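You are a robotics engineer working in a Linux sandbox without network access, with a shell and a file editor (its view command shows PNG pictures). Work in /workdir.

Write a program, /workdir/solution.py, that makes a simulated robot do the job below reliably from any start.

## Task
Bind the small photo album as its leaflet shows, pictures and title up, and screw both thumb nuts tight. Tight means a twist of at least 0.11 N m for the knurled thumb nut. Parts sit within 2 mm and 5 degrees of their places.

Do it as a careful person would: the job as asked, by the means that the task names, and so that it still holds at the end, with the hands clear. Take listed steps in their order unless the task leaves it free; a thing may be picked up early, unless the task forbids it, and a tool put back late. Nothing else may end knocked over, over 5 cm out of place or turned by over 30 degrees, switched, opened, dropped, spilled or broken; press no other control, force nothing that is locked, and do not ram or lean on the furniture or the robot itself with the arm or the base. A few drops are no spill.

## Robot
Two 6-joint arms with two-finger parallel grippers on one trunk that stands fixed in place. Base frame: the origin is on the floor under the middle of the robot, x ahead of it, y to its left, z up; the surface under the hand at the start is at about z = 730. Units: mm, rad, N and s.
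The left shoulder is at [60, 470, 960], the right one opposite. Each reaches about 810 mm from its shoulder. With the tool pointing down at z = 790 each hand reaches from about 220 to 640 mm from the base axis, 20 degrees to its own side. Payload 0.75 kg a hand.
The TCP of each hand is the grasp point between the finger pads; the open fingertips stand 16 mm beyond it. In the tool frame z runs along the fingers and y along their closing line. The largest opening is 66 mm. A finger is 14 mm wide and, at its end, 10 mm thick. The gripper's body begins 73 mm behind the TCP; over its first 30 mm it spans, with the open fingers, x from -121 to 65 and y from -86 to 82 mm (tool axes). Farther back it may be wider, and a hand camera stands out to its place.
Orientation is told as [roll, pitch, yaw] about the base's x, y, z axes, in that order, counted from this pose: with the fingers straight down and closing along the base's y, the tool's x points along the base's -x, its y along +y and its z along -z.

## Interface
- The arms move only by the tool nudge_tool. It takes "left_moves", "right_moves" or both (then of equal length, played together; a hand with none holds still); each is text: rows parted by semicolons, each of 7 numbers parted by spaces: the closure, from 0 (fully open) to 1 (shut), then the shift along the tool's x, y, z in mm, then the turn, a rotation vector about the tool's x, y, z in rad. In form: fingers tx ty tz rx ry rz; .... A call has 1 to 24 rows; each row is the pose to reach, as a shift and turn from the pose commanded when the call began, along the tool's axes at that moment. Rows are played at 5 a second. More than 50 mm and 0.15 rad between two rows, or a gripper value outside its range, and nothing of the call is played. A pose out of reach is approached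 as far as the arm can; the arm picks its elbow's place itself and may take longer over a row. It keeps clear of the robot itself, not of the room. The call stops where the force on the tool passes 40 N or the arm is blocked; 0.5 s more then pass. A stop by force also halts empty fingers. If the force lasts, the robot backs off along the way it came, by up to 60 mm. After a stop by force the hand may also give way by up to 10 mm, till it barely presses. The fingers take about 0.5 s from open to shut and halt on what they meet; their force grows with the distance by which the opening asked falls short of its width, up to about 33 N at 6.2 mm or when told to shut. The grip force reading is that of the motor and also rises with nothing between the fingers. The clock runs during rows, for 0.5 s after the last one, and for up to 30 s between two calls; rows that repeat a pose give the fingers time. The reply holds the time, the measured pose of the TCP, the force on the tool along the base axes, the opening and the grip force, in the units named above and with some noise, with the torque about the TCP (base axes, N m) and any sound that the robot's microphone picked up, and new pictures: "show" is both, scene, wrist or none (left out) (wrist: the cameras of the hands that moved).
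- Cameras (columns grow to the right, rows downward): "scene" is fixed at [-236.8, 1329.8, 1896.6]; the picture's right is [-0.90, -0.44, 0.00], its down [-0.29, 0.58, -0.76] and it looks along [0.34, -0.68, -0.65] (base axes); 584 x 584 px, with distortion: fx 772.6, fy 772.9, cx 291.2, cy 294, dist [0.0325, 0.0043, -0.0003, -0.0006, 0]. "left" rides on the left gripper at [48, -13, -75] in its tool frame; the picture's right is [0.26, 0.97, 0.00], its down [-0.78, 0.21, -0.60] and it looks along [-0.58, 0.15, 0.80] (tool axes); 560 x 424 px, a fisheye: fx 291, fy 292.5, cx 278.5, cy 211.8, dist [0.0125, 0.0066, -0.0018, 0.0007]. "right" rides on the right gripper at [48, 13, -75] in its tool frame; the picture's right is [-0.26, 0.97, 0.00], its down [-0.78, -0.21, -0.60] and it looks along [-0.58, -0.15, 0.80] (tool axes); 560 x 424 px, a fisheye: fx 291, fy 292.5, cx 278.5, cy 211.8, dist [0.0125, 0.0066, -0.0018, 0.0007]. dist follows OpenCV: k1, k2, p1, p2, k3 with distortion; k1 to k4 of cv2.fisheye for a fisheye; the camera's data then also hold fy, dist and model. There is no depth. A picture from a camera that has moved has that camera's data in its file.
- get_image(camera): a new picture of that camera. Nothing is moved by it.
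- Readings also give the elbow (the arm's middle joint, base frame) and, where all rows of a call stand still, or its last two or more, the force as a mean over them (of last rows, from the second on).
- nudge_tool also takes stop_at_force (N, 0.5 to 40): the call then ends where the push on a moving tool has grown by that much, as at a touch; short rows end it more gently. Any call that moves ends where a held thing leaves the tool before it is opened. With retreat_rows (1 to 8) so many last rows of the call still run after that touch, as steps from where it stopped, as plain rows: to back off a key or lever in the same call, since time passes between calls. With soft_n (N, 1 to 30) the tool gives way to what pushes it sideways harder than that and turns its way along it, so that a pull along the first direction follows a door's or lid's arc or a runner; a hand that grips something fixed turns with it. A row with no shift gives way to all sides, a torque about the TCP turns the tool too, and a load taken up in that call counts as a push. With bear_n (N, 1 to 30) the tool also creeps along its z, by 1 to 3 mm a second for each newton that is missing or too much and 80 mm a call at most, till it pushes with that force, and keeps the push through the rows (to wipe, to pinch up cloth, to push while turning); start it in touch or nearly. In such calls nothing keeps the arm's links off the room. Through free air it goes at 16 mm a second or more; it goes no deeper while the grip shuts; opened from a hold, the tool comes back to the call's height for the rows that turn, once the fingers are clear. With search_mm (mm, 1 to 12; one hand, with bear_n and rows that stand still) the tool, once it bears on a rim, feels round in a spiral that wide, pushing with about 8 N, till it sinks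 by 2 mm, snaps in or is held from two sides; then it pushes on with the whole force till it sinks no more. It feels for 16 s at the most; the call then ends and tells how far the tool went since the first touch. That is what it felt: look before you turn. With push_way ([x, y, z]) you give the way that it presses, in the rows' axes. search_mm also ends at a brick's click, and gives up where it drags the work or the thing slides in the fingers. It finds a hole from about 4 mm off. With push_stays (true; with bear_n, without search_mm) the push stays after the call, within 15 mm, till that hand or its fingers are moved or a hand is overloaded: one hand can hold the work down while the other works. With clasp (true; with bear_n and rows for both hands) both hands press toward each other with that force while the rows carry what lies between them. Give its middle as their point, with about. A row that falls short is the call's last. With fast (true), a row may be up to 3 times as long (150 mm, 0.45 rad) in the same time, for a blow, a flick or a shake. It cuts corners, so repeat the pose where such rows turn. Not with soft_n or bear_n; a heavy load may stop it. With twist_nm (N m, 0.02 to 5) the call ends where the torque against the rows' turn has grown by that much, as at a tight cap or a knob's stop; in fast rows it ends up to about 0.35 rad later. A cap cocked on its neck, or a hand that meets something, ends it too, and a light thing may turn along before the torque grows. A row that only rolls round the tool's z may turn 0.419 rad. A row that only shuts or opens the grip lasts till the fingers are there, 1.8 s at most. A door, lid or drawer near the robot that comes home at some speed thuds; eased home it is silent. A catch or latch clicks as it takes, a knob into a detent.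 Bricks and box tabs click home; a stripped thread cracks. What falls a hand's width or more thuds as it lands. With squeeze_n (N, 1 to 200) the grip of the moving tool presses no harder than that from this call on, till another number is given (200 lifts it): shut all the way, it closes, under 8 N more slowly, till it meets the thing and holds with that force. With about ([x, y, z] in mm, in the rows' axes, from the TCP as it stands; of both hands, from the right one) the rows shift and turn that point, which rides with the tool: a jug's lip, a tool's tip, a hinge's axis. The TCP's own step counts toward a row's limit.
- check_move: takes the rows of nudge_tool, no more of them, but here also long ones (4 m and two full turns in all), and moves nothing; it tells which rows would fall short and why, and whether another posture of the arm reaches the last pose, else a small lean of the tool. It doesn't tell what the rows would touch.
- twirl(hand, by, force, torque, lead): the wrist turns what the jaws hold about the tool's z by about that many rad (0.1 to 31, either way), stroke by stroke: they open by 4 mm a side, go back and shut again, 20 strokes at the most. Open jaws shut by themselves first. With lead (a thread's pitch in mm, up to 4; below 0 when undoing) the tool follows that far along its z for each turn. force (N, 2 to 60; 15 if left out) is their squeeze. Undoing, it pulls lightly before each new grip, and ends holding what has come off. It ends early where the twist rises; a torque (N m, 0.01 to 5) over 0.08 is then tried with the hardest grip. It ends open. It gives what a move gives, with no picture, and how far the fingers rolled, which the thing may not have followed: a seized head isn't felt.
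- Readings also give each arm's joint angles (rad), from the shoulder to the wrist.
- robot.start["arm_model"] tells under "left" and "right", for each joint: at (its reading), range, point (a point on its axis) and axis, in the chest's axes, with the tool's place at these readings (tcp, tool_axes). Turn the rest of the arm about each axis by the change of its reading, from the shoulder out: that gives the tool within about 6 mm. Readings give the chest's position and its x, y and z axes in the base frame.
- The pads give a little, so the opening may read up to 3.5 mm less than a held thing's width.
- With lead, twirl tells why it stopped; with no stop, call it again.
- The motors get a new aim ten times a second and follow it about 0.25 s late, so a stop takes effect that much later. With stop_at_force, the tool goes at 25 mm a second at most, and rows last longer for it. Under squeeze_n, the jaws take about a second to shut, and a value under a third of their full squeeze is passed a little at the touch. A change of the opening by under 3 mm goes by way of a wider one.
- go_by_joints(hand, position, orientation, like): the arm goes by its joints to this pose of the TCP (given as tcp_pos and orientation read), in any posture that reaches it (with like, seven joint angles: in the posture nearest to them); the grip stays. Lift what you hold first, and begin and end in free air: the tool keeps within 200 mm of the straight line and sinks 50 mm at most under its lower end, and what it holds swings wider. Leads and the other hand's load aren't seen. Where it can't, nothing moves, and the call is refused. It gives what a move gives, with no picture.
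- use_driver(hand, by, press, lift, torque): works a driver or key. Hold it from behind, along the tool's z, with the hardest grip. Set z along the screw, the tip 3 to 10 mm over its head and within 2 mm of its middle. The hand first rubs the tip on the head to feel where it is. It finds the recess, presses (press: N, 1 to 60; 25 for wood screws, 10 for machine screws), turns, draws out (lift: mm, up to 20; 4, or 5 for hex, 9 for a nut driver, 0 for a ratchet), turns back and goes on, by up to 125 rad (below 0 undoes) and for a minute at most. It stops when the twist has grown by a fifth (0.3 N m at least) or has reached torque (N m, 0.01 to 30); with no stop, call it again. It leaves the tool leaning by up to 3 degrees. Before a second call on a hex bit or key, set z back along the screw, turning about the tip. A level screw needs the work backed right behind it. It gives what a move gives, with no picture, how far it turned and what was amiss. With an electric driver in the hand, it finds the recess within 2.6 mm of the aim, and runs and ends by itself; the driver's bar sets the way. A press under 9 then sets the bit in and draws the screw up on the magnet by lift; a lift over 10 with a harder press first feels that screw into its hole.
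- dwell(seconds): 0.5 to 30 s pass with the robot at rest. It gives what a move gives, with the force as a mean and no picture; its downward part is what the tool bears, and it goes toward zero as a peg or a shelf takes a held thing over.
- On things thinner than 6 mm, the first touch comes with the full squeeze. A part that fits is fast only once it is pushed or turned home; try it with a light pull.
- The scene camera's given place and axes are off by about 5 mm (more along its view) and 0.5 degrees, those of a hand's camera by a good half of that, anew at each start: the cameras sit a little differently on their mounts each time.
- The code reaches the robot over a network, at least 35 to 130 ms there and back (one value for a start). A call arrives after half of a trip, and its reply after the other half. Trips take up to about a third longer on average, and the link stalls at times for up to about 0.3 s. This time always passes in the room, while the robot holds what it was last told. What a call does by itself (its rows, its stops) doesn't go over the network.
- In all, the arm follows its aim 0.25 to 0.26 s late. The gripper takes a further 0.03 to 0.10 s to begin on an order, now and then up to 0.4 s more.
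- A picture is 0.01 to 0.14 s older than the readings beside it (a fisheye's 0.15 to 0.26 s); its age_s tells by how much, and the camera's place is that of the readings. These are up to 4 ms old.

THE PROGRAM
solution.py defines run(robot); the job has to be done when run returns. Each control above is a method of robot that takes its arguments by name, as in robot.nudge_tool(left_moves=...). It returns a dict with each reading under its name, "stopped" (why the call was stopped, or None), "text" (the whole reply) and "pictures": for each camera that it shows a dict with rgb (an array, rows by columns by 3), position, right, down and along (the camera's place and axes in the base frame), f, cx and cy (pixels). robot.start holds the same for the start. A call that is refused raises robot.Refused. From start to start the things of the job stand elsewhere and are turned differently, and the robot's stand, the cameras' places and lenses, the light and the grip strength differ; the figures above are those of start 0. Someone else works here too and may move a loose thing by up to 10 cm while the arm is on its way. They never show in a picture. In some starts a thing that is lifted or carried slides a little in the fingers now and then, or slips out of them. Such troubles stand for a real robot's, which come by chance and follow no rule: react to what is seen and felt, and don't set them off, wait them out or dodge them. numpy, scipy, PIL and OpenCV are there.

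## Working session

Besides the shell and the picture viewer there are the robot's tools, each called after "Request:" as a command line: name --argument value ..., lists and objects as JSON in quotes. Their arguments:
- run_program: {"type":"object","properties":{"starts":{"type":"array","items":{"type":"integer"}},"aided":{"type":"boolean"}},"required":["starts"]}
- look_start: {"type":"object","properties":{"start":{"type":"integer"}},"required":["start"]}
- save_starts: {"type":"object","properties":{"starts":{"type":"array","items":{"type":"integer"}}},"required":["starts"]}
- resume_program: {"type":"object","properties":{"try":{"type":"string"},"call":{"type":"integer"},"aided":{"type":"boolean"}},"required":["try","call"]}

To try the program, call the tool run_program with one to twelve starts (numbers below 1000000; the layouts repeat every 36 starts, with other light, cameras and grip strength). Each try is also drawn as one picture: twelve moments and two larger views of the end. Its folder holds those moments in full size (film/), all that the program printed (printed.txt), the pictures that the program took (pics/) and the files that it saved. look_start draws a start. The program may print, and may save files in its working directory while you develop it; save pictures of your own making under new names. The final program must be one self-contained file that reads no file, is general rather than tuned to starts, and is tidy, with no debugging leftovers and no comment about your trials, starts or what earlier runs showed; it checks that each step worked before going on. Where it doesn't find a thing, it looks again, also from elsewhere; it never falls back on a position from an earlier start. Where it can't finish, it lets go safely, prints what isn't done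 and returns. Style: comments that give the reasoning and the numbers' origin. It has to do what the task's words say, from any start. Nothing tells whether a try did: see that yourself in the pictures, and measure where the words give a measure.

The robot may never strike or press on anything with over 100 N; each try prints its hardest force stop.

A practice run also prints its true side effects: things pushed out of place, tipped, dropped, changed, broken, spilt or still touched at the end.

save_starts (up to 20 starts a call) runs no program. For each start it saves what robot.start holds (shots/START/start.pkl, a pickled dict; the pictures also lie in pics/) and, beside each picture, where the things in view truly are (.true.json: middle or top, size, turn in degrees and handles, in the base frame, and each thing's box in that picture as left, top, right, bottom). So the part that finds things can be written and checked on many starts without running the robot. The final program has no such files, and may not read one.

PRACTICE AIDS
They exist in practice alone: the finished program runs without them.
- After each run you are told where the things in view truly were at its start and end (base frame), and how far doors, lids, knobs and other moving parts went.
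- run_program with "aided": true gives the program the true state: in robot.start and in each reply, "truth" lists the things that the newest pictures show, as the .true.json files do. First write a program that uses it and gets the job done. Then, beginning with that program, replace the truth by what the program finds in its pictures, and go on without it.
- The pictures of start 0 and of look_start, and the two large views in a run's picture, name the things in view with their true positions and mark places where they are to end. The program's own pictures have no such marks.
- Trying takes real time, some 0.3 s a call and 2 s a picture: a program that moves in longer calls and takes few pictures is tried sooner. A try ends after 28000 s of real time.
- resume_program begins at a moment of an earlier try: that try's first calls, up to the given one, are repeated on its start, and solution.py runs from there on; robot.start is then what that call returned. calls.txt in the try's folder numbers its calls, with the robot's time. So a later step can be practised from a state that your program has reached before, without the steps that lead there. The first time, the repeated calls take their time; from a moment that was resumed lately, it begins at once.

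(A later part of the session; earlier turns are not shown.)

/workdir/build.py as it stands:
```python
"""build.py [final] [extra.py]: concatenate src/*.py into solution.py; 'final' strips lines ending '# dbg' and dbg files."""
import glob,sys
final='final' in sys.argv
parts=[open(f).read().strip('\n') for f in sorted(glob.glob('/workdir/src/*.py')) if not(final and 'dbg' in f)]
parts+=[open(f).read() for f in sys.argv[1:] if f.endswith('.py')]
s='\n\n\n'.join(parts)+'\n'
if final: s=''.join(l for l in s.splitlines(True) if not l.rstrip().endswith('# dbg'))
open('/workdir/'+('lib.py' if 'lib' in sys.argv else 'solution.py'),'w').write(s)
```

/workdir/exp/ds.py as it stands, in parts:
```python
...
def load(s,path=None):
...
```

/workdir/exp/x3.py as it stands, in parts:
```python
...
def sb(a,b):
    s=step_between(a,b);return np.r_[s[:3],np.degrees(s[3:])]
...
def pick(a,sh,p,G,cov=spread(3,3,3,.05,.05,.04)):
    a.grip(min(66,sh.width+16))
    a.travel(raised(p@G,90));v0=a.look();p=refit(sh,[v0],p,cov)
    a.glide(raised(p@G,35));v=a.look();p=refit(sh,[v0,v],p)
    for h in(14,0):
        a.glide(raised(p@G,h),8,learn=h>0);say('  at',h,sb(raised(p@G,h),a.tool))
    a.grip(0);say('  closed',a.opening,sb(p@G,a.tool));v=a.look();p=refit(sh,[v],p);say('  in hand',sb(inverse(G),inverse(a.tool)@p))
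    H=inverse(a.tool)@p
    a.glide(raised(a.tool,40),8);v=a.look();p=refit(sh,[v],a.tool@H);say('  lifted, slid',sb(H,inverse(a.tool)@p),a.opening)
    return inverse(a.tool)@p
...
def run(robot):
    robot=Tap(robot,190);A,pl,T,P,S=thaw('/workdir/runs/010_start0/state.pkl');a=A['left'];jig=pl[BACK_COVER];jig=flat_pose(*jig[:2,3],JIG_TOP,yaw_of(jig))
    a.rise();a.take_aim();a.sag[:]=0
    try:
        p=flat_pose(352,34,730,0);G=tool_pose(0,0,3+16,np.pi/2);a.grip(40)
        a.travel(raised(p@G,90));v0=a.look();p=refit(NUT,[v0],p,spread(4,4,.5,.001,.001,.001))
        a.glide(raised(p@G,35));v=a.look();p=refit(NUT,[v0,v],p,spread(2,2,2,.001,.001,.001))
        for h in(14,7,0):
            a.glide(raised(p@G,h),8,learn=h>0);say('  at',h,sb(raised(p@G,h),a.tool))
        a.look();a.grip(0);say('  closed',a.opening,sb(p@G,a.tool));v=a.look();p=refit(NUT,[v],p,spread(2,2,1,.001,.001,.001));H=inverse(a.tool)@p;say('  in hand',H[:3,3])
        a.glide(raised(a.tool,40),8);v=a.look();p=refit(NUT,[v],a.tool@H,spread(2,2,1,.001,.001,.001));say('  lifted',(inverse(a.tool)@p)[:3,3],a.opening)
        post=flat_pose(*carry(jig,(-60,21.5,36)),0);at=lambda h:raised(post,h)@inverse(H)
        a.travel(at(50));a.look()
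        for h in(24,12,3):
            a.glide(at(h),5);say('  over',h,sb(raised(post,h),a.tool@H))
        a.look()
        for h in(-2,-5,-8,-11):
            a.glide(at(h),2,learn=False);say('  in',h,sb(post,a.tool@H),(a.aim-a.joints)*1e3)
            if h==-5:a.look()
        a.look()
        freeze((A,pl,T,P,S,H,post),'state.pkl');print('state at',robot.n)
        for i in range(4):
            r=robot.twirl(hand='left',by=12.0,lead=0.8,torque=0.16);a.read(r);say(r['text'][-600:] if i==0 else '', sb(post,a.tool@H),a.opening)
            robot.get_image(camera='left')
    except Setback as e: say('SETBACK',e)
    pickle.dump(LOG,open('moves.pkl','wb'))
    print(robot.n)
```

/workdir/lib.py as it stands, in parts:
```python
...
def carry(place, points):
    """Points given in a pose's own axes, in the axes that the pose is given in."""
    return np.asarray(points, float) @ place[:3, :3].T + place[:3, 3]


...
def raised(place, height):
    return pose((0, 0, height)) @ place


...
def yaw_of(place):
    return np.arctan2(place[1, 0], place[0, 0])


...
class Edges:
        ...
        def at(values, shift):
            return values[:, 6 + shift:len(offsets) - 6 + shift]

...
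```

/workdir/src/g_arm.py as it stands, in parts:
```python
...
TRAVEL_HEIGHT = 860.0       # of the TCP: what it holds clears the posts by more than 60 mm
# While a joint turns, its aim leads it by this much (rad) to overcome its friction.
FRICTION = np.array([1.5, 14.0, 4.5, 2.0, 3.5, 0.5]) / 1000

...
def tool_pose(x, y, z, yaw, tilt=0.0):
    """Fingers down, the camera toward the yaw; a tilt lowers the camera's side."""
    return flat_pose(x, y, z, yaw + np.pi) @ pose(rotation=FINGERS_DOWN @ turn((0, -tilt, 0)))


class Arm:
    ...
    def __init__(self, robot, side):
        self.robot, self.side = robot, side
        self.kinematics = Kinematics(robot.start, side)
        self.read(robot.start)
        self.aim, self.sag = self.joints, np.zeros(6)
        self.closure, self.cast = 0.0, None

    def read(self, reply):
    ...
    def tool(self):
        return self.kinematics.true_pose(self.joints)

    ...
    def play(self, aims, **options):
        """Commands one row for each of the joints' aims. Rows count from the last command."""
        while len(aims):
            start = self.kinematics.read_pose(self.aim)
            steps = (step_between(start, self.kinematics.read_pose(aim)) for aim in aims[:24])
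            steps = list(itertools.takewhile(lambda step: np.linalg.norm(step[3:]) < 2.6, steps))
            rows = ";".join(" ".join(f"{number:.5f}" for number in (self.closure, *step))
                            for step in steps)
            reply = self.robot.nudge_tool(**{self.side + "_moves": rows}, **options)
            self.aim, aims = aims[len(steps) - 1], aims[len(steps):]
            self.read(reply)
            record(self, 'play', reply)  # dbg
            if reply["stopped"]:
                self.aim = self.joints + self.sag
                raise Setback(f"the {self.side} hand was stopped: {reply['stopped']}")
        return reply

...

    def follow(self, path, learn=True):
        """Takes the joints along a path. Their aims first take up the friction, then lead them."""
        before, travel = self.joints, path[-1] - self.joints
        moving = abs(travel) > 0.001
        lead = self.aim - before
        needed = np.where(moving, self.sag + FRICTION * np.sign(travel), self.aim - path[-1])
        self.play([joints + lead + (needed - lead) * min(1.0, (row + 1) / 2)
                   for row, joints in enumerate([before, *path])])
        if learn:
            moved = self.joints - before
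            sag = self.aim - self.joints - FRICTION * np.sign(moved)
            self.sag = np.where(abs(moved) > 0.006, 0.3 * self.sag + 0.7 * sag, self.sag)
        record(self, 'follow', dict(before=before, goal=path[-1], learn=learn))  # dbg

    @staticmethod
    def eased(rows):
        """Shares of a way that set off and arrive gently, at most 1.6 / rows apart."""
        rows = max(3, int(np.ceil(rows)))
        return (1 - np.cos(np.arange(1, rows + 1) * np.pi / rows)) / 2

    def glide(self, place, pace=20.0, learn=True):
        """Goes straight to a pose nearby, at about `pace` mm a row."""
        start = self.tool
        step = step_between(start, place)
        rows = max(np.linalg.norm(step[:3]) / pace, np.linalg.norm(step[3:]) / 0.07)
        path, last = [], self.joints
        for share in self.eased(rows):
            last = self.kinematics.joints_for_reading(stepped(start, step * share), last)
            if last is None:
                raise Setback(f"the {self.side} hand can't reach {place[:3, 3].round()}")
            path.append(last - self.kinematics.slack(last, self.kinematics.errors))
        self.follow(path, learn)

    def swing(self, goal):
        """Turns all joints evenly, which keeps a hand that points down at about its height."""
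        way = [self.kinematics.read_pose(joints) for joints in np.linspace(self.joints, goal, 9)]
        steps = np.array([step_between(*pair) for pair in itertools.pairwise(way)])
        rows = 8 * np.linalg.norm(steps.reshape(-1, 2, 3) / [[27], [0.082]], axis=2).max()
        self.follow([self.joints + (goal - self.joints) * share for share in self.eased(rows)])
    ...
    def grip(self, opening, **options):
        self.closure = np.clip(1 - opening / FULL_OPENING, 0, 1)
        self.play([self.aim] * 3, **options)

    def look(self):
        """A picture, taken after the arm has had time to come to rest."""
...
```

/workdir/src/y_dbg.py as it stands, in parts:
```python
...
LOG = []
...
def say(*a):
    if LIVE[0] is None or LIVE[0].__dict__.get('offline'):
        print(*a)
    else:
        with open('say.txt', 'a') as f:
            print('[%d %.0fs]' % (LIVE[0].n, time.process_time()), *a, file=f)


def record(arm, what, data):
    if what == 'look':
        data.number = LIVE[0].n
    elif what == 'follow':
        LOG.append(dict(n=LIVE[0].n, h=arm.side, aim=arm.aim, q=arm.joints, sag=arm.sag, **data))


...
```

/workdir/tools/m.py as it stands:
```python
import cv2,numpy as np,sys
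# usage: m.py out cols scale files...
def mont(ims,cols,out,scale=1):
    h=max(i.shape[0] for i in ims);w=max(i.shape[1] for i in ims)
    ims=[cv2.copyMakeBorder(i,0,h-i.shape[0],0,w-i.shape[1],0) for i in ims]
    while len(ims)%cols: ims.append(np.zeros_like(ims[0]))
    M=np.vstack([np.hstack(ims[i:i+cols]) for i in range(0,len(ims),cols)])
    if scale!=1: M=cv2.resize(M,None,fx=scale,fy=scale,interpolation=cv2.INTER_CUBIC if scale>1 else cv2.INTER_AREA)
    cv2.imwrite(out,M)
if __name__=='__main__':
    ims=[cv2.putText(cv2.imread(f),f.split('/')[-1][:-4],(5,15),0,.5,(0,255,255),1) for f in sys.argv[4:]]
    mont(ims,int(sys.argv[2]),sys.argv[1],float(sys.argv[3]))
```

View /workdir/view/a.png

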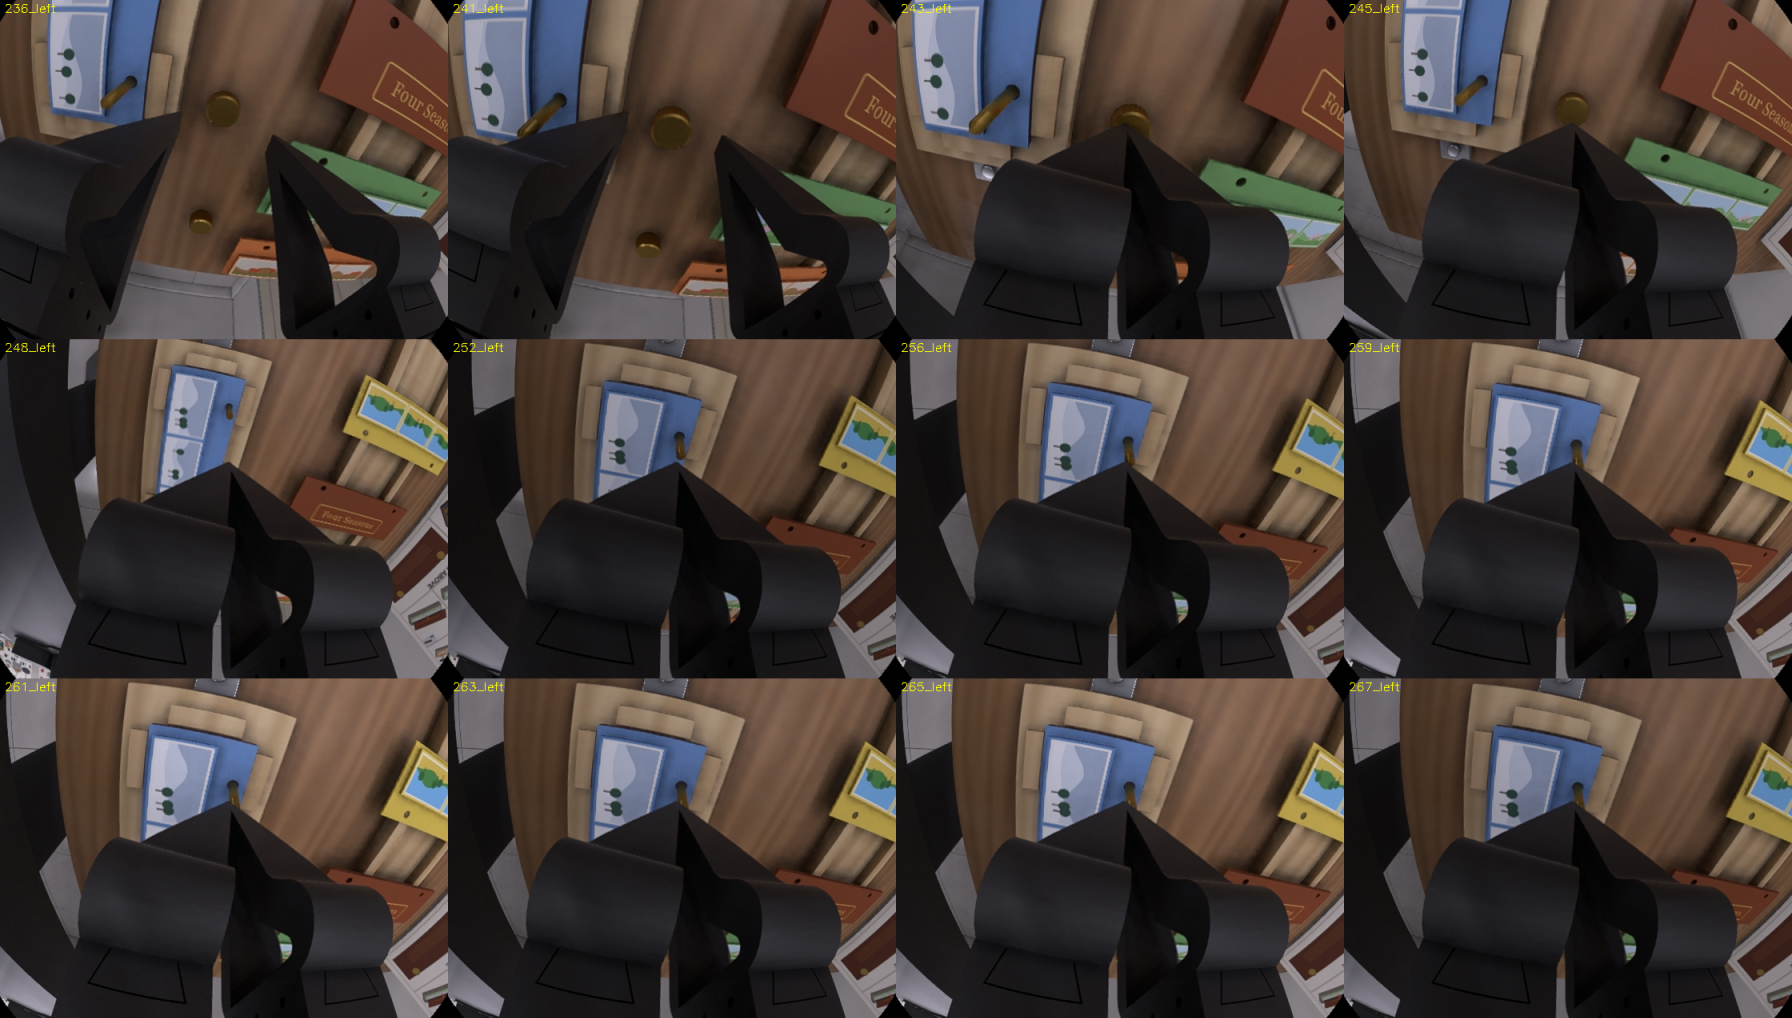

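```bash
cd /workdir && sed -i "s#Tap(robot,190)#Tap(robot,38)#; s#010_start0/state#009_start0/state#; s#G=tool_pose(0,0,3+16,np.pi/2);a.grip(40)#G=tool_pose(0,0,3+16,np.pi);a.grip(32)#; s#post=flat_pose(\*carry(jig,(-60,21.5,36)),0)#post=flat_pose(*carry(jig,(-60,21.5,36)),-np.pi/2)#" exp/x3.py && python3 build.py exp/x3.py
```

```text
(no output)
```

Request:
resume_program --try "009_start0" --call 38

```text
start 0: the program ran to its end; ended at 409 s after 38 calls; force stops 0; side effects: none; picture: runs/012_start0/film.png
truly, at the start (base frame, mm): blue album page middle [280.0, 319.0, 750.0], turned 104.0 degrees; album spacer middle [252.0, 415.0, 747.0], turned 119.0 degrees; orange album page middle [477.0, -94.0, 748.0], turned -1.0 degrees; album spacer middle [310.0, 339.0, 748.0], turned 78.0 degrees; yellow album page middle [498.0, 200.0, 748.0], turned -179.0 degrees; album spacer middle [386.0, 404.0, 747.0], turned -27.0 degrees; green album page middle [479.0, -5.0, 748.0], turned -1.0 degrees; album spacer middle [382.0, 458.0, 731.0], turned 164.0 degrees; album front cover middle [482.0, 84.0, 748.0], turned -1.0 degrees; knurled thumb nut middle [355.0, 30.0, 737.0], turned 93.0 degrees; knurled thumb nut middle [361.0, -63.0, 737.0], turned -36.0 degrees; album back cover middle [285.0, 100.0, 762.0], turned -90.0 degrees; spacer rest middle [322.0, 365.0, 738.0], turned 2.0 degrees; page rest middle [482.0, 84.0, 738.0], turned -91.0 degrees; album leaflet middle [735.0, 147.0, 863.0], turned -90.0 degrees; pink mailer right inner wall middle [320.0, 518.0, 731.0], turned to -0.0 degrees (shut 90.0, open 0.0)
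truly, at the end (base frame, mm): blue album page middle [280.0, 319.0, 750.0], turned 104.0 degrees; album spacer middle [252.0, 415.0, 747.0], turned 119.0 degrees; orange album page middle [477.0, -94.0, 748.0], turned -1.0 degrees; album spacer middle [310.0, 339.0, 748.0], turned 78.0 degrees; yellow album page middle [498.0, 200.0, 748.0], turned -179.0 degrees; album spacer middle [386.0, 404.0, 747.0], turned -27.0 degrees; green album page middle [479.0, -5.0, 748.0], turned -1.0 degrees; album spacer middle [382.0, 458.0, 731.0], turned 164.0 degrees; album front cover middle [482.0, 84.0, 748.0], turned -1.0 degrees; knurled thumb nut middle [307.0, 159.0, 780.0], turned -169.0 degrees; knurled thumb nut middle [361.0, -63.0, 737.0], turned -36.0 degrees; album back cover middle [281.0, 101.0, 765.0], turned -93.0 degrees; page rest middle [482.0, 84.0, 738.0], turned -91.0 degrees; spacer rest middle [322.0, 365.0, 738.0], turned 2.0 degrees; pink mailer right inner wall middle [320.0, 518.0, 731.0], turned to -0.0 degrees (shut 90.0, open 0.0); pink mailer right wall top middle [320.0, 548.0, 731.0], turned to -0.0 degrees (shut 90.0, open 0.0)
truly, parts that move: pink mailer right inner wall turns from 90 (shut) to 0 (open) degrees: -0 at the start, -0 to -0 on the way, -0 at the end; pink mailer right wall top turns from 90 (shut) to 0 (open) degrees: -0 at the start, -0 to -0 on the way, -0 at the end; pink mailer right outer wall turns from 90 (shut) to 0 (open) degrees: -0 at the start, -0 to -0 on the way, -0 at the end; pink mailer right back ear turns from 90 (shut) to 0 (open) degrees: 0 at the start, 0 to 0 on the way, 0 at the end; pink mailer right front ear turns from 90 (shut) to 0 (open) degrees: -0 at the start, -0 to -0 on the way, -0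 at the end
state at 68
76
```

```bash
cd /workdir && cut -c1-420 runs/012_start0/say.txt | grep -v '^right_\|^chest'; cd runs/012_start0/pics; python3 /workdir/tools/m.py /workdir/view/a.png 4 0.8 $(ls *_left.png | tail -12)
```

```text
[39 1s] go_by_joints time: 107.6 None
[44 1s]   fit thumb nut [352.13  34.04 729.93   0.    -0.     0.  ] n19 0.60 sd [0.27 0.22 0.49 0.06 0.06 0.06]
[46 2s]   fit thumb nut [352.57  34.17 729.14   0.    -0.     0.  ] n34 0.54 sd [0.46 0.18 1.01 0.06 0.06 0.06]
[47 2s]   at 14 [ 0.82  0.3   0.31  0.01 -0.06 -0.21]
[48 2s]   at 7 [ 1.74  1.58  1.44 -0.37  0.25 -0.2 ]
[49 2s]   at 0 [ 2.07  2.17  0.7  -0.59  0.5  -0.19]
[51 2s]   closed 16.1 [ 1.    0.27  0.86 -0.19  0.38 -0.07]
[52 2s]   fit thumb nut [353.93  34.9  729.44   0.    -0.     0.  ] n5 0.34 sd [0.75 0.57 0.93 0.06 0.06 0.06]
[52 2s]   in hand [-2.29  0.65 17.81]
[54 2s]   fit thumb nut [352.59  38.37 762.09   1.01   0.28   0.27] n6 0.43 sd [0.7  0.43 0.91 0.06 0.06 0.06]
[54 2s]   lifted [-2.35  0.56 17.9 ] 16.1
[59 2s]   over 24 [ 0.68 -0.6   0.95  0.22 -0.23 -0.19]
[60 2s]   over 12 [ 0.25 -0.64  0.5  -0.09  0.13  0.06]
[61 2s]   over 3 [ 1.52  0.27 -0.13  0.13 -0.11 -0.08]
[63 2s]   in -2 [ 0.53  0.19 -1.42 -0.01 -0.01 -0.09] [-1.73 -3.63  2.51 -2.28 -5.87  0.05]
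[64 2s]   in -5 [ 0.4   0.55 -4.23 -0.01 -0.13  0.01] [-0.05 -2.62  1.54 -4.16 -4.24  1.29]
[66 3s]   in -8 [ 0.23  0.86 -4.94  0.05 -0.19  0.13] [ 3.71  3.44  1.24 -3.94 -8.55 -0.09]
[67 3s]   in -11 [ 1.11  1.7  -5.27  0.23 -0.41  0.13] [  3.97   9.55   2.63  -3.9  -11.     0.14]
[69 3s] twirl time: 216.9 None
[69 3s] gripper_force: 0.1
left_joint angles: [0.925, 0.473, 0.0, 1.923, -0.016, 0.728, -2.831]
left_elbow: [174.6, 320.0, 1198.3]
fingers rolled: 6.545
strokes: 4 [  -0.66   -4.35  -18.58   -2.33    1.58 -128.95] 66.1
[70 3s] get_image taken None
[71 3s] twirl time: 267.1 None
[71 3s]  [  0.08   0.51 -17.17  -1.25   1.8  -93.55] 27.9
[72 3s] get_image taken None
[73 3s] twirl time: 381.9 None
[73 3s]  [   1.14    2.37  -30.7    -3.4     2.15 -115.79] 66.1
[74 3s] get_image taken None
[75 3s] twirl time: 408.9 the twist at the wrist rose to the torque asked for
[75 3s]  [ -0.33   0.03 -31.45  -2.63   2.24 -81.78] 27.8
[76 3s] get_image taken None
```

View /workdir/view/a.png

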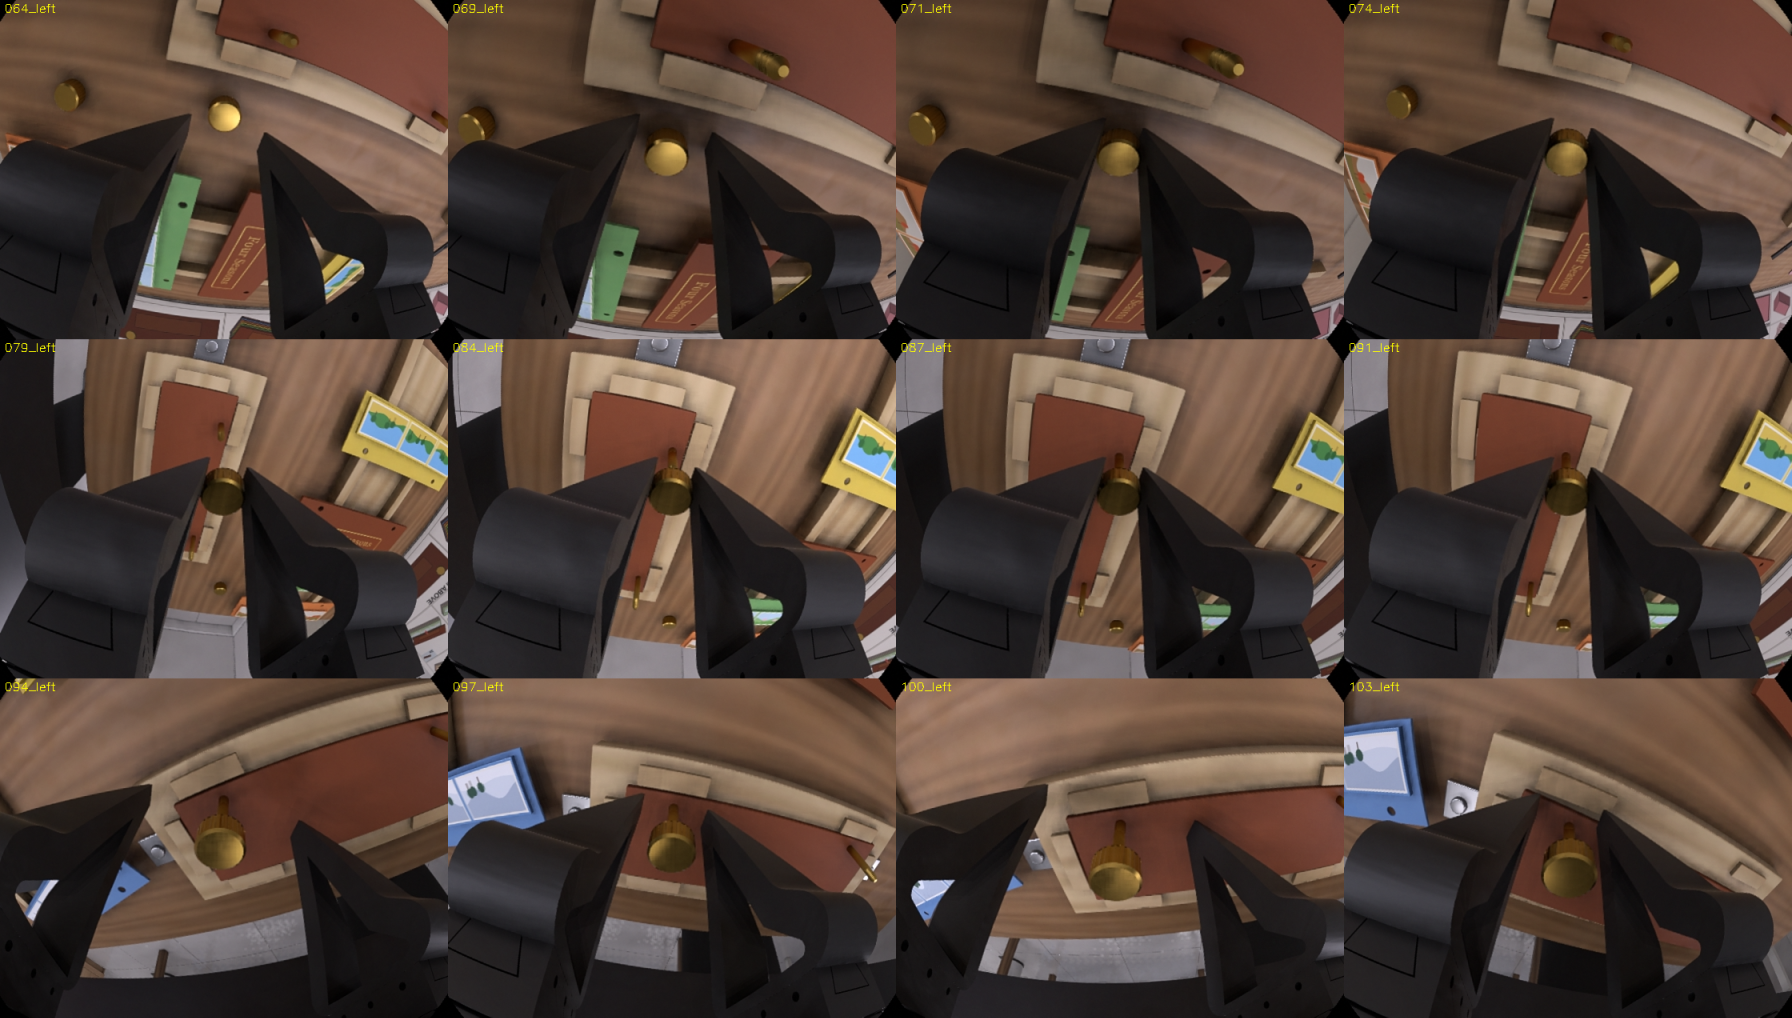

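```bash
cd /workdir && python3 - <<'E'
s=open('/workdir/exp/x3.py').read()
s=s[:s.index("        for h in(-2,-5")]+'''
        def tr(tag):
            r=robot.nudge_tool(left_moves='%f 0 0 0 0 0 0;%f 0 0 0 0 0 0'%(a.closure,a.closure),show='wrist');a.read(r)
            say(tag,sb(post,a.tool@H),'lead',(a.aim-a.joints)*1e3,'M',r['left_ft_torque'],a.opening,[(t['name'][-5:],t['centre'],t['yaw'],t['tilt']) for t in r['truth'] if ('nut' in t['name'] and t['centre'][2]>750) or 'back c' in t['name']])
        for h in(-2,-5,-7):
            a.glide(at(h),2,learn=False);say('  in',h,sb(post,a.tool@H),(a.aim-a.joints)*1e3)
        tr('set');a.aim0=a.aim.copy()
        a.play([a.joints+a.sag]*3);tr('neutral');a.grip(28);tr('open')
        def roll(to,pace=.3,**k):
            n=int(abs(to-a.aim[5])/pace)+1
            return a.play([np.r_[a.aim[:5],x] for x in np.linspace(a.aim[5],to,n+1)[1:]],**k)
        a.glide(raised(a.tool,25));roll(2.9);tr('above');yaw=yaw_of(a.tool)+np.pi
        c=lambda h:tool_pose(*post[:2,3],post[2,3]-5+3+16+h,yaw)
        for h in(14,7,0): a.glide(c(h),4);say('  centre',sb(c(h),a.tool))
        a.play([a.joints+a.sag]*3)
        for i in range(7):
            a.grip(0,squeeze_n=15);a.grip(0);tr('shut')
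            if i<2: 
                q=a.joints.copy();a.glide(raised(a.tool,-4),2,learn=False)
            for x in(1,-1,-2.9):
                r=roll(x);say('   ',x,sb(post,a.tool@H)[:3],'lead',(a.aim-a.joints)*1e3,r['left_ft_torque'],r['left_wrist_force'])
            tr('turned')
            if i<2:a.play([a.joints+a.sag]*3)
            a.grip(28);tr('open');roll(2.9)
    except Setback as e: say('SETBACK',e)
    pickle.dump(LOG,open('moves.pkl','wb'))
    print(robot.n)
'''
s=s.replace("a.look()\n        for h in(24","a.look()\n        for h in(24")
open('/workdir/exp/x4.py','w').write(s)
import json,numpy as np
o=[]
for k in range(36):
    T=json.load(open(f'/workdir/shots/{k}/pics/000_scene.true.json'));T=T if isinstance(T,list) else T['things']
    j=[t for t in T if t['name']=='album back cover']
    if not j: continue
    x,y,_=j[0]['centre'];o.append((k,x,y,*[int(min(np.hypot(x+21.5-60,y+d-s) for s in(470,-470))) for d in(-60,60)]))
print(o)
E
python3 build.py exp/x4.py
```

```text
[(0, 285.0, 100.0, 495, 396), (1, 335.0, -50.0, 466, 547), (2, 285.0, 0.0, 478, 478), (3, 335.0, 0.0, 505, 505), (4, 335.0, 0.0, 505, 505), (5, 285.0, 100.0, 495, 396), (6, 335.0, 0.0, 505, 505), (7, 285.0, 100.0, 495, 396), (8, 285.0, 0.0, 478, 478), (9, 285.0, 50.0, 521, 436), (10, 335.0, 0.0, 505, 505), (11, 285.0, 100.0, 495, 396), (12, 385.0, 0.0, 536, 536), (13, 335.0, -50.0, 466, 547), (14, 385.0, 50.0, 575, 499), (15, 335.0, 50.0, 547, 466), (16, 385.0, 100.0, 552, 464), (17, 285.0, 100.0, 495, 396), (18, 335.0, 0.0, 505, 505), (19, 335.0, -50.0, 466, 547), (20, 385.0, 0.0, 536, 536), (21, 285.0, 100.0, 495, 396), (22, 335.0, -50.0, 466, 547), (23, 385.0, -100.0, 464, 552), (24, 335.0, 100.0, 522, 428), (25, 285.0, 50.0, 521, 436), (26, 335.0, 100.0, 522, 428), (27, 335.0,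 -50.0, 466, 547), (28, 285.0, 100.0, 495, 396), (29, 335.0, -50.0, 466, 547), (30, 335.0, -50.0, 466, 547), (31, 285.0, 100.0, 495, 396), (32, 385.0, -50.0, 499, 575), (33, 335.0, 0.0, 505, 505), (34, 385.0, 50.0, 575, 499), (35, 335.0, -150.0, 394, 481)]
```

Request:
resume_program --try "009_start0" --call 38 --aided true

```text
start 0: the program crashed; ended at 166 s after 39 calls; force stops 0; side effects: none; picture: runs/013_start0/film.png
truly, at the start (base frame, mm): blue album page middle [280.0, 319.0, 750.0], turned 104.0 degrees; album spacer middle [252.0, 415.0, 747.0], turned 119.0 degrees; orange album page middle [477.0, -94.0, 748.0], turned -1.0 degrees; album spacer middle [310.0, 339.0, 748.0], turned 78.0 degrees; yellow album page middle [498.0, 200.0, 748.0], turned -179.0 degrees; album spacer middle [386.0, 404.0, 747.0], turned -27.0 degrees; green album page middle [479.0, -5.0, 748.0], turned -1.0 degrees; album spacer middle [382.0, 458.0, 731.0], turned 164.0 degrees; album front cover middle [482.0, 84.0, 748.0], turned -1.0 degrees; knurled thumb nut middle [355.0, 30.0, 737.0], turned 93.0 degrees; knurled thumb nut middle [361.0, -63.0, 737.0], turned -36.0 degrees; album back cover middle [285.0, 100.0, 762.0], turned -90.0 degrees; spacer rest middle [322.0, 365.0, 738.0], turned 2.0 degrees; page rest middle [482.0, 84.0, 738.0], turned -91.0 degrees; album leaflet middle [735.0, 147.0, 863.0], turned -90.0 degrees; pink mailer right inner wall middle [320.0, 518.0, 731.0], turned to -0.0 degrees (shut 90.0, open 0.0)
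truly, at the end (base frame, mm): blue album page middle [280.0, 319.0, 750.0], turned 104.0 degrees; album spacer middle [252.0, 415.0, 747.0], turned 119.0 degrees; orange album page middle [477.0, -94.0, 748.0], turned -1.0 degrees; album spacer middle [310.0, 339.0, 748.0], turned 78.0 degrees; yellow album page middle [498.0, 200.0, 748.0], turned -179.0 degrees; album spacer middle [386.0, 404.0, 747.0], turned -27.0 degrees; green album page middle [479.0, -5.0, 748.0], turned -1.0 degrees; album spacer middle [382.0, 458.0, 731.0], turned 164.0 degrees; album front cover middle [482.0, 84.0, 748.0], turned -1.0 degrees; knurled thumb nut middle [307.0, 159.0, 783.0], turned 1.0 degrees; knurled thumb nut middle [361.0, -63.0, 737.0], turned -36.0 degrees; album back cover middle [285.0, 100.0, 762.0], turned -90.0 degrees; page rest middle [482.0, 84.0, 738.0], turned -91.0 degrees; spacer rest middle [322.0, 365.0, 738.0], turned 2.0 degrees; pink mailer right inner wall middle [320.0, 518.0, 731.0], turned to -0.0 degrees (shut 90.0, open 0.0); pink mailer right wall top middle [320.0, 548.0, 731.0], turned to -0.0 degrees (shut 90.0, open 0.0)
truly, parts that move: pink mailer right inner wall turns from 90 (shut) to 0 (open) degrees: -0 at the start, -0 to -0 on the way, -0 at the end; pink mailer right wall top turns from 90 (shut) to 0 (open) degrees: -0 at the start, -0 to -0 on the way, -0 at the end; pink mailer right outer wall turns from 90 (shut) to 0 (open) degrees: -0 at the start, -0 to -0 on the way, -0 at the end; pink mailer right back ear turns from 90 (shut) to 0 (open) degrees: 0 at the start, 0 to 0 on the way, 0 at the end; pink mailer right front ear turns from 90 (shut) to 0 (open) degrees: -0 at the start, -0 to -0 on the way, -0 at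 the end
Traceback (most recent call last):
  File "solution.py", line 1027, in run
    for h in(14,7,0): a.glide(c(h),4);say('  centre',sb(c(h),a.tool))
                      ~~~~~~~^^^^^^^^
  File "solution.py", line 854, in glide
    self.follow(path, learn)
    ~~~~~~~~~~~^^^^^^^^^^^^^
  File "solution.py", line 829, in follow
    self.play([joints + lead + (needed - lead) * min(1.0, (row + 1) / 2)
    ~~~~~~~~~^^^^^^^^^^^^^^^^^^^^^^^^^^^^^^^^^^^^^^^^^^^^^^^^^^^^^^^^^^^
  File "solution.py", line 805, in play
    reply = self.robot.nudge_tool(**{self.side + "_moves": rows}, **options)
  File "solution.py", line 931, in call
    reply = getattr(self.robot, name)(**args)
Refused: row 1 steps farther than a row can; nothing moved
```

```bash
cd /workdir && cut -c1-250 runs/013_start0/say.txt | tail -n +10 | sed 's/  */ /g'
```

```text
[54 2s] fit thumb nut [351.13 38.31 762.28 0.81 0.7 0.1 ] n7 0.46 sd [0.68 0.42 0.89 0.06 0.06 0.06]
[54 2s] lifted [-2.42 0.33 17.49] 16.1
[59 2s] over 24 [-0.32 0.03 1.32 0.05 -0.15 0.22]
[60 2s] over 12 [-0.82 -0.96 -0.13 -0.34 0.2 -0.06]
[61 2s] over 3 [ 1.8 -0.08 -0.26 0.19 0.04 -0.13]
[63 2s] in -2 [ 1.25 -0.67 -1.56 0.06 0.02 -0.2 ] [ -4.06 -4.54 3.03 6.96 -10.46 -6.19]
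[64 2s] in -5 [ 1.52 -0.11 -4.07 0.05 -0.1 -0.15] [ -2.6 -3.84 4.05 5.02 -10.52 -4.19]
[65 2s] in -7 [ 1.39 0.6 -4.69 0.17 -0.27 -0.1 ] [-0.85 0.47 2.61 4.73 -9.77 -3.23]
[66 2s] set [ 1.39 0.85 -4.69 0.29 -0.26 -0.09] lead [-1.29 0.7 2.17 7.2 -8.38 -5.52] M [0.27, 0.25, -0.03] 16.0 [('b nut', [307.0, 159.0, 783.0], 1.0, 0), ('cover', [285.0, 99.0, 762.0], -90.0, 0)]
[68 2s] neutral [ 1.38 1.04 -4.41 0.17 -0.51 -0.22] lead [ 4.16 -17.05 -5.12 -2.8 -3.07 5.16] M [0.2, 0.02, -0.05] 16.0 [('b nut', [307.0, 159.0, 783.0], 1.0, 0), ('cover', [285.0, 100.0, 762.0], -90.0, 0)]
[70 2s] open [ 1.52 1.63 -4.53 0.41 -0.61 -0.15] lead [ 3.89 -16.44 -6.88 0.39 2.07 1.47] M [0.17, 0.15, 0.04] 28.2 [('b nut', [307.0, 159.0, 783.0], 1.0, 0), ('cover', [285.0, 100.0, 762.0], -90.0, 0)]
[74 3s] above [ -2.5 -0.57 19.9 0.75 0.8 -158.66] lead [ 1.25 -33.54 -8.62 -3.08 0.19 10.06] M [0.14, 0.15, 0.01] 28.2 [('b nut', [307.0, 159.0, 783.0], 1.0, 0), ('cover', [285.0, 100.0, 762.0], -90.0, 0)]
[76 3s] centre [ 0.12 2.49 -9.29 -1.35 -0.69 169.09]
```

```bash
cd /workdir && python3 - <<'E'
import pickle,numpy as np
np.set_printoptions(precision=1,suppress=True,linewidth=200)
for r in('011','012'):
  L=pickle.load(open(f'runs/{r}_start0/moves.pkl','rb'))
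  for m in L:
    print(m['n'],'want',(m['goal']-m['before'])*1e3,'got',(m['q']-m['before'])*1e3,'lead',(m['aim']-m['q'])*1e3)
E
```

```text
191 want [  0.  -97.2 -38.6 -16.4 134.1  22.8] got [-545.1 -552.8  114.8 -129.4  383.5  376.6] lead [ 548.4  431.9 -156.   120.9 -249.9 -353.9]
194 want [ 560.8  868.8 -873.2    4.1  173.5 -287.9] got [ 560.8  883.2 -852.7    3.5  169.4 -284.8] lead [  1.5  -0.4 -25.    2.5   7.6  -3.6]
195 want [  0.   12.4   4.    0.5 -47.1  -3.1] got [  0.3  21.2   2.4   2.3 -43.4  -9.3] lead [ 1.2 -4.9 -8.3  0.2 -4.3  3.5]
197 want [  -0.4   81.4   29.7   -1.8 -121.6    6.1] got [   1.2   85.4   18.    -4.7 -118.4   10. ] lead [ 0.  -6.3  1.9  0.9 -6.5 -1.2]
199 want [ -1.9  34.6  13.4   3.7 -46.5  -4.4] got [  0.4  34.   11.4  -0.6 -49.6  -0.1] lead [-3.8 -4.5  0.3  6.3 -2.4 -5.3]
200 want [ -2.3  14.    1.8   4.3 -10.1  -4.3] got [-0.8  2.   2.1  1.3 -5.9 -1.6] lead [-3.   7.3 -0.6  5.  -7.6 -3.7]
201 want [ -1.5  25.7  -1.1   3.  -17.1  -2.7] got [ -1.9   0.4  -0.2   5.1  -2.3 -13.6] lead [ -1.1  20.7 -10.2  -0.2 -18.2   9.9]
205 want [  0.  -71.1 -10.   -0.3  80.7   0.7] got [ -4.3 -51.8  -9.5  -7.2  82.7   6.9] lead [ -2.8 -52.   -9.7   1.1   1.7  -0.7]
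207 want [   0.  -101.7  -59.1    0.   160.3    0.2] got [ -0.2 -98.7 -53.2  -3.6 156.6   4.7] lead [ -2.2 -49.2 -15.5   4.1   5.9  -4.8]
208 want [ -70.  -426.5  719.9   12.2 -319.1  -87.5] got [ -68.4 -437.1  709.6   14.9 -316.3  -83.3] lead [ -3.1 -37.7   5.6   1.5  -4.9  -5.7]
210 want [ -1.6  64.8  32.2  -2.1 -78.5  -5.1] got [ -2.9  52.6  36.1  -0.9 -82.2  -9. ] lead [-1.2 -0.7 -1.3 -2.9 -0.4 -0.6]
211 want [  1.4  37.7   5.3  -0.8 -30.9   3.4] got [  0.4  36.1   4.4  -2.1 -32.4   2.6] lead [ 1.3 -2.7  0.8 -0.8 -0.  -0. ]
212 want [  1.   21.4   6.8   1.5 -24.1   0.4] got [  0.6  19.7   5.7   0.  -19.7  -0.1] lead [ 0.8 -1.5  0.9  3.7 -4.9  0.1]
214 want [  0.3  13.    2.6   1.6 -17.2   0.3] got [ -0.2  11.9   0.3   0.5 -12.3  -0.8] lead [ 0.8 -1.   2.1  3.4 -8.5  0.9]
215 want [  0.5   7.9   3.9   1.2 -13.3   1. ] got [ 0.1  8.5  0.9 -0.2 -7.2 -0. ] lead [ 0.8 -2.6  2.8  3.7 -9.8  0.9]
217 want [  0.3   6.3   3.1   1.5 -13.1   0.8] got [ 0.2  8.2 -0.3  0.3 -7.8 -0.2] lead [ 0.5 -3.9  3.3  3.5 -8.9  1.1]
218 want [  0.1   5.1   4.8   1.3 -13.6   0.9] got [-0.5  4.9  1.5  2.1 -8.  -2.1] lead [ 1.  -1.8  3.2  1.5 -9.2  3.2]
42 want [1101.5  942.8 -920.3    1.9  -59.4 1142.3] got [1100.1  962.6 -909.5    5.5  -61.4 1135.2] lead [  2.9  -5.9 -15.3  -1.6  -1.5   7.5]
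43 want [  1.4   7.   13.6  -3.6 -49.2   7. ] got [  0.4  13.3  10.   -4.5 -50.8   7.8] lead [ 3.5 -6.3  0.5 -1.1 -0.5  4.6]
45 want [   0.7   79.8   38.2    0.9 -118.7   -1.1] got [   0.9   82.3   31.6   -0.7 -115.1    2.6] lead [ 2.5 -6.9  6.  -0.4 -4.5  0.2]
47 want [ -1.3  37.5   7.8   1.6 -44.7  -4.7] got [  0.   35.3  13.3   0.6 -48.6   0.7] lead [-1.8 -4.  -1.4  3.   0.5 -1.5]
48 want [-1.3 15.5 -5.6  1.  -9.3 -5.4] got [-0.2 16.1 -1.   1.  -6.5 -0.9] lead [ -1.6  -5.2 -13.3   2.   -3.6  -0.6]
49 want [ -1.1  13.2  -5.3  -0.  -15.8  -4.5] got [-0.7 13.7 -3.5  1.8 -4.7 -1.7] lead [ -0.9  -5.5 -10.5   0.2 -13.9   1.1]
53 want [  0.  -74.4  -3.7  -0.2  77.7   0.6] got [  0.1 -60.6  -1.5  -4.7  80.2   7.3] lead [ -0.  -46.8 -11.    1.2   1.9  -1.2]
55 want [  -0.  -119.8  -61.9    0.1  181.1   -0.1] got [   1.2 -114.8  -53.4   -1.5  175.4    2.7] lead [ -2.  -47.7 -17.2   4.6   8.3  -5.5]
56 want [  -79.1  -417.7   702.     -4.9  -309.5 -1652.4] got [  -77.9  -426.7   692.3    -5.6  -305.5 -1649.4] lead [ -1.8 -37.2   4.   -1.3  -4.4  -3.3]
57 want [ -1.2  32.3  22.3   0.5 -39.9  -2.6] got [ -2.2  23.4  20.2  -1.8 -38.8  -3.7] lead [-0.4 -2.9  3.2  0.6 -4.3 -1.3]
59 want [  1.1  62.7  22.4   1.9 -74.7   1.9] got [  3.7  58.1  26.2   1.2 -79.3   1.8] lead [-1.  -1.  -1.1  2.8  0.6 -1.3]
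60 want [ -2.6  31.2   3.8   0.5 -29.3   0.5] got [ -0.8  31.1   1.6   0.3 -24.2   3.5] lead [-3.2 -2.3  2.1  2.4 -5.9 -4.8]
61 want [ -1.8  20.7   6.7   0.  -30.2  -2.7] got [  0.4  22.8   3.5  -0.8 -31.9  -1.3] lead [-3.6 -4.4  3.2  3.2 -2.7 -3.8]
63 want [ -1.1   8.8   4.9  -1.7 -12.1   1.7] got [-0.7  8.7  2.4 -1.5 -9.4  0.2] lead [-1.7 -3.6  2.5 -2.3 -5.9  0. ]
64 want [ -0.3   7.2   3.7  -0.3 -10.9   1.6] got [-1.7  6.1  2.1  1.9 -9.8 -1.1] lead [-0.  -2.6  1.5 -4.2 -4.2  1.3]
66 want [ 1.1  8.   2.3 -1.1 -7.9  1.7] got [-1.   0.7  1.1  0.9 -2.6  0.4] lead [ 3.7  3.4  1.2 -3.9 -8.5 -0.1]
67 want [  2.1  14.4   2.2  -2.  -13.5   1.4] got [-0.3  1.1 -0.4 -0.1 -5.7 -0.1] lead [  4.    9.5   2.6  -3.9 -11.    0.1]
```

```bash
cd /workdir && python3 - <<'E'
p='src/g_arm.py';s=open(p).read()
a=s.index('    def follow(self, path');b=s.index('    @staticmethod')
s=s[:a]+'''    def follow(self, path, learn=True):
        """Takes the joints along a path. Their aims first take up the friction, then lead them."""
        before, wanted = self.joints, path[-1] - self.joints
        way, lead = (wanted > 0).astype(int), self.aim - before
        needed = self.leads[way, range(6)]
        if learn:       # a joint that is still stuck under the usual lead needs more
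            needed = np.where((lead - needed) * wanted > 0, lead, needed)
        needed = np.where(abs(wanted) > 0.001, needed, self.aim - path[-1])
        self.play([joints + lead + (needed - lead) * min(1.0, (row + 1) / 2)
                   for row, joints in enumerate([before, *path])])
        if learn:
            gain = 0.7 * ((self.joints - before) * np.sign(wanted) > 0.004)
            self.leads[way, range(6)] += gain * (self.aim - self.joints - self.leads[way, range(6)])
        record(self, 'follow', dict(before=before, goal=path[-1], learn=learn))  # dbg

    def relax(self):
        """Stops pressing: each joint's aim goes to where its friction alone holds it."""
        self.play([self.joints + self.leads.mean(0)] * 2)

    def trim(self, place, points, tolerance):
        """Brings points that ride with the tool over the spots where a pose would put them.

        The big joints stick and slip by more than a millimetre, so the wrist does it alone.
        Returns how far the worst point still is off.
        """
        for left in range(5, -1, -1):
            tool, jacobian = self.kinematics.jacobian(self.joints)
            misses = (carry(place, points) - carry(self.tool, points))[:, :2]
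            worst = np.linalg.norm(misses, axis=1).max()
            if worst < tolerance or worst > 5 or not left:
                say('      trim', 5 - left, 'worst %.2f' % worst)  # dbg
                return worst
            slopes = np.vstack([(jacobian[:3, 3:].T + np.cross(jacobian[3:, 3:].T, lever)).T[:2]
                                for lever in np.asarray(points) @ tool[:3, :3].T])
            step = np.linalg.solve(slopes.T @ slopes + 400 * np.eye(3), slopes.T @ misses.ravel())
            self.follow([self.joints + np.r_[0, 0, 0, step] * share for share in self.eased(3)])

'''+s[b:]
s=s.replace("self.aim, self.sag = self.joints, np.zeros(6)","self.aim, self.leads = self.joints, LEADS.copy()")
s=s.replace("self.aim = self.joints + self.sag","self.aim = self.joints + self.leads.mean(0)")
s=s.replace('''# While a joint turns, its aim leads it by this much (rad) to overcome its friction.
FRICTION = np.array([1.5, 14.0, 4.5, 2.0, 3.5, 0.5]) / 1000''','''# While a joint turns backward or forward, its aim leads it by about this much (rad), against its
# friction and the arm's weight. These are first values; each arm learns its own as it moves.
LEADS = np.array([[-2, -30, -12, -2, -5, -2], [2, 3, 3, 2, 4, 2]]) / 1000''')
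open(p,'w').write(s)
p='src/y_dbg.py';s=open(p).read()
s=s.replace("sag=arm.sag, ","");open(p,'w').write(s)
p='exp/x4.py';s=open(p).read()
s=s.replace("a.sag[:]=0","a.leads=LEADS.copy()").replace("a.play([a.joints+a.sag]*3)","a.relax()").replace("yaw=yaw_of(a.tool)+np.pi","yaw=yaw_of(a.tool)").replace("roll(2.9);tr('above')","roll(2.85);tr('above')")
s=s.replace("        a.look();a.grip(0);say","        a.trim(p@G,[(0,0,10)],.5);a.look();a.grip(0);say")
s=s.replace("        a.look()\n        def tr","        a.trim(at(3),[H[:3,3]],.5);a.look();top=a.tool\n        def tr")
s=s.replace("a.glide(at(h),2,learn=False)","a.glide(raised(top,h-3),2,learn=False)")
s=s.replace("        a.relax()\n        for i in range(7)","        a.trim(c(0),[(0,0,10)],.4);a.relax()\n        for i in range(7)")
open(p,'w').write(s)
E
tail -42 exp/x4.py | head -24; python3 build.py exp/x4.py
```

```text
    robot=Tap(robot,38);A,pl,T,P,S=thaw('/workdir/runs/009_start0/state.pkl');a=A['left'];jig=pl[BACK_COVER];jig=flat_pose(*jig[:2,3],JIG_TOP,yaw_of(jig))
    a.rise();a.take_aim();a.leads=LEADS.copy()
    try:
        p=flat_pose(352,34,730,0);G=tool_pose(0,0,3+16,np.pi);a.grip(32)
        a.travel(raised(p@G,90));v0=a.look();p=refit(NUT,[v0],p,spread(4,4,.5,.001,.001,.001))
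        a.glide(raised(p@G,35));v=a.look();p=refit(NUT,[v0,v],p,spread(2,2,2,.001,.001,.001))
        for h in(14,7,0):
            a.glide(raised(p@G,h),8,learn=h>0);say('  at',h,sb(raised(p@G,h),a.tool))
        a.trim(p@G,[(0,0,10)],.5);a.look();a.grip(0);say('  closed',a.opening,sb(p@G,a.tool));v=a.look();p=refit(NUT,[v],p,spread(2,2,1,.001,.001,.001));H=inverse(a.tool)@p;say('  in hand',H[:3,3])
        a.glide(raised(a.tool,40),8);v=a.look();p=refit(NUT,[v],a.tool@H,spread(2,2,1,.001,.001,.001));say('  lifted',(inverse(a.tool)@p)[:3,3],a.opening)
        post=flat_pose(*carry(jig,(-60,21.5,36)),-np.pi/2);at=lambda h:raised(post,h)@inverse(H)
        a.travel(at(50));a.look()
        for h in(24,12,3):
            a.glide(at(h),5);say('  over',h,sb(raised(post,h),a.tool@H))
        a.look()

        def tr(tag):
            r=robot.nudge_tool(left_moves='%f 0 0 0 0 0 0;%f 0 0 0 0 0 0'%(a.closure,a.closure),show='wrist');a.read(r)
            say(tag,sb(post,a.tool@H),'lead',(a.aim-a.joints)*1e3,'M',r['left_ft_torque'],a.opening,[(t['name'][-5:],t['centre'],t['yaw'],t['tilt']) for t in r['truth'] if ('nut' in t['name'] and t['centre'][2]>750) or 'back c' in t['name']])
        for h in(-2,-5,-7):
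            a.glide(raised(top,h-3),2,learn=False);say('  in',h,sb(post,a.tool@H),(a.aim-a.joints)*1e3)
        tr('set');a.aim0=a.aim.copy()
        a.relax();tr('neutral');a.grip(28);tr('open')
        def roll(to,pace=.3,**k):
```

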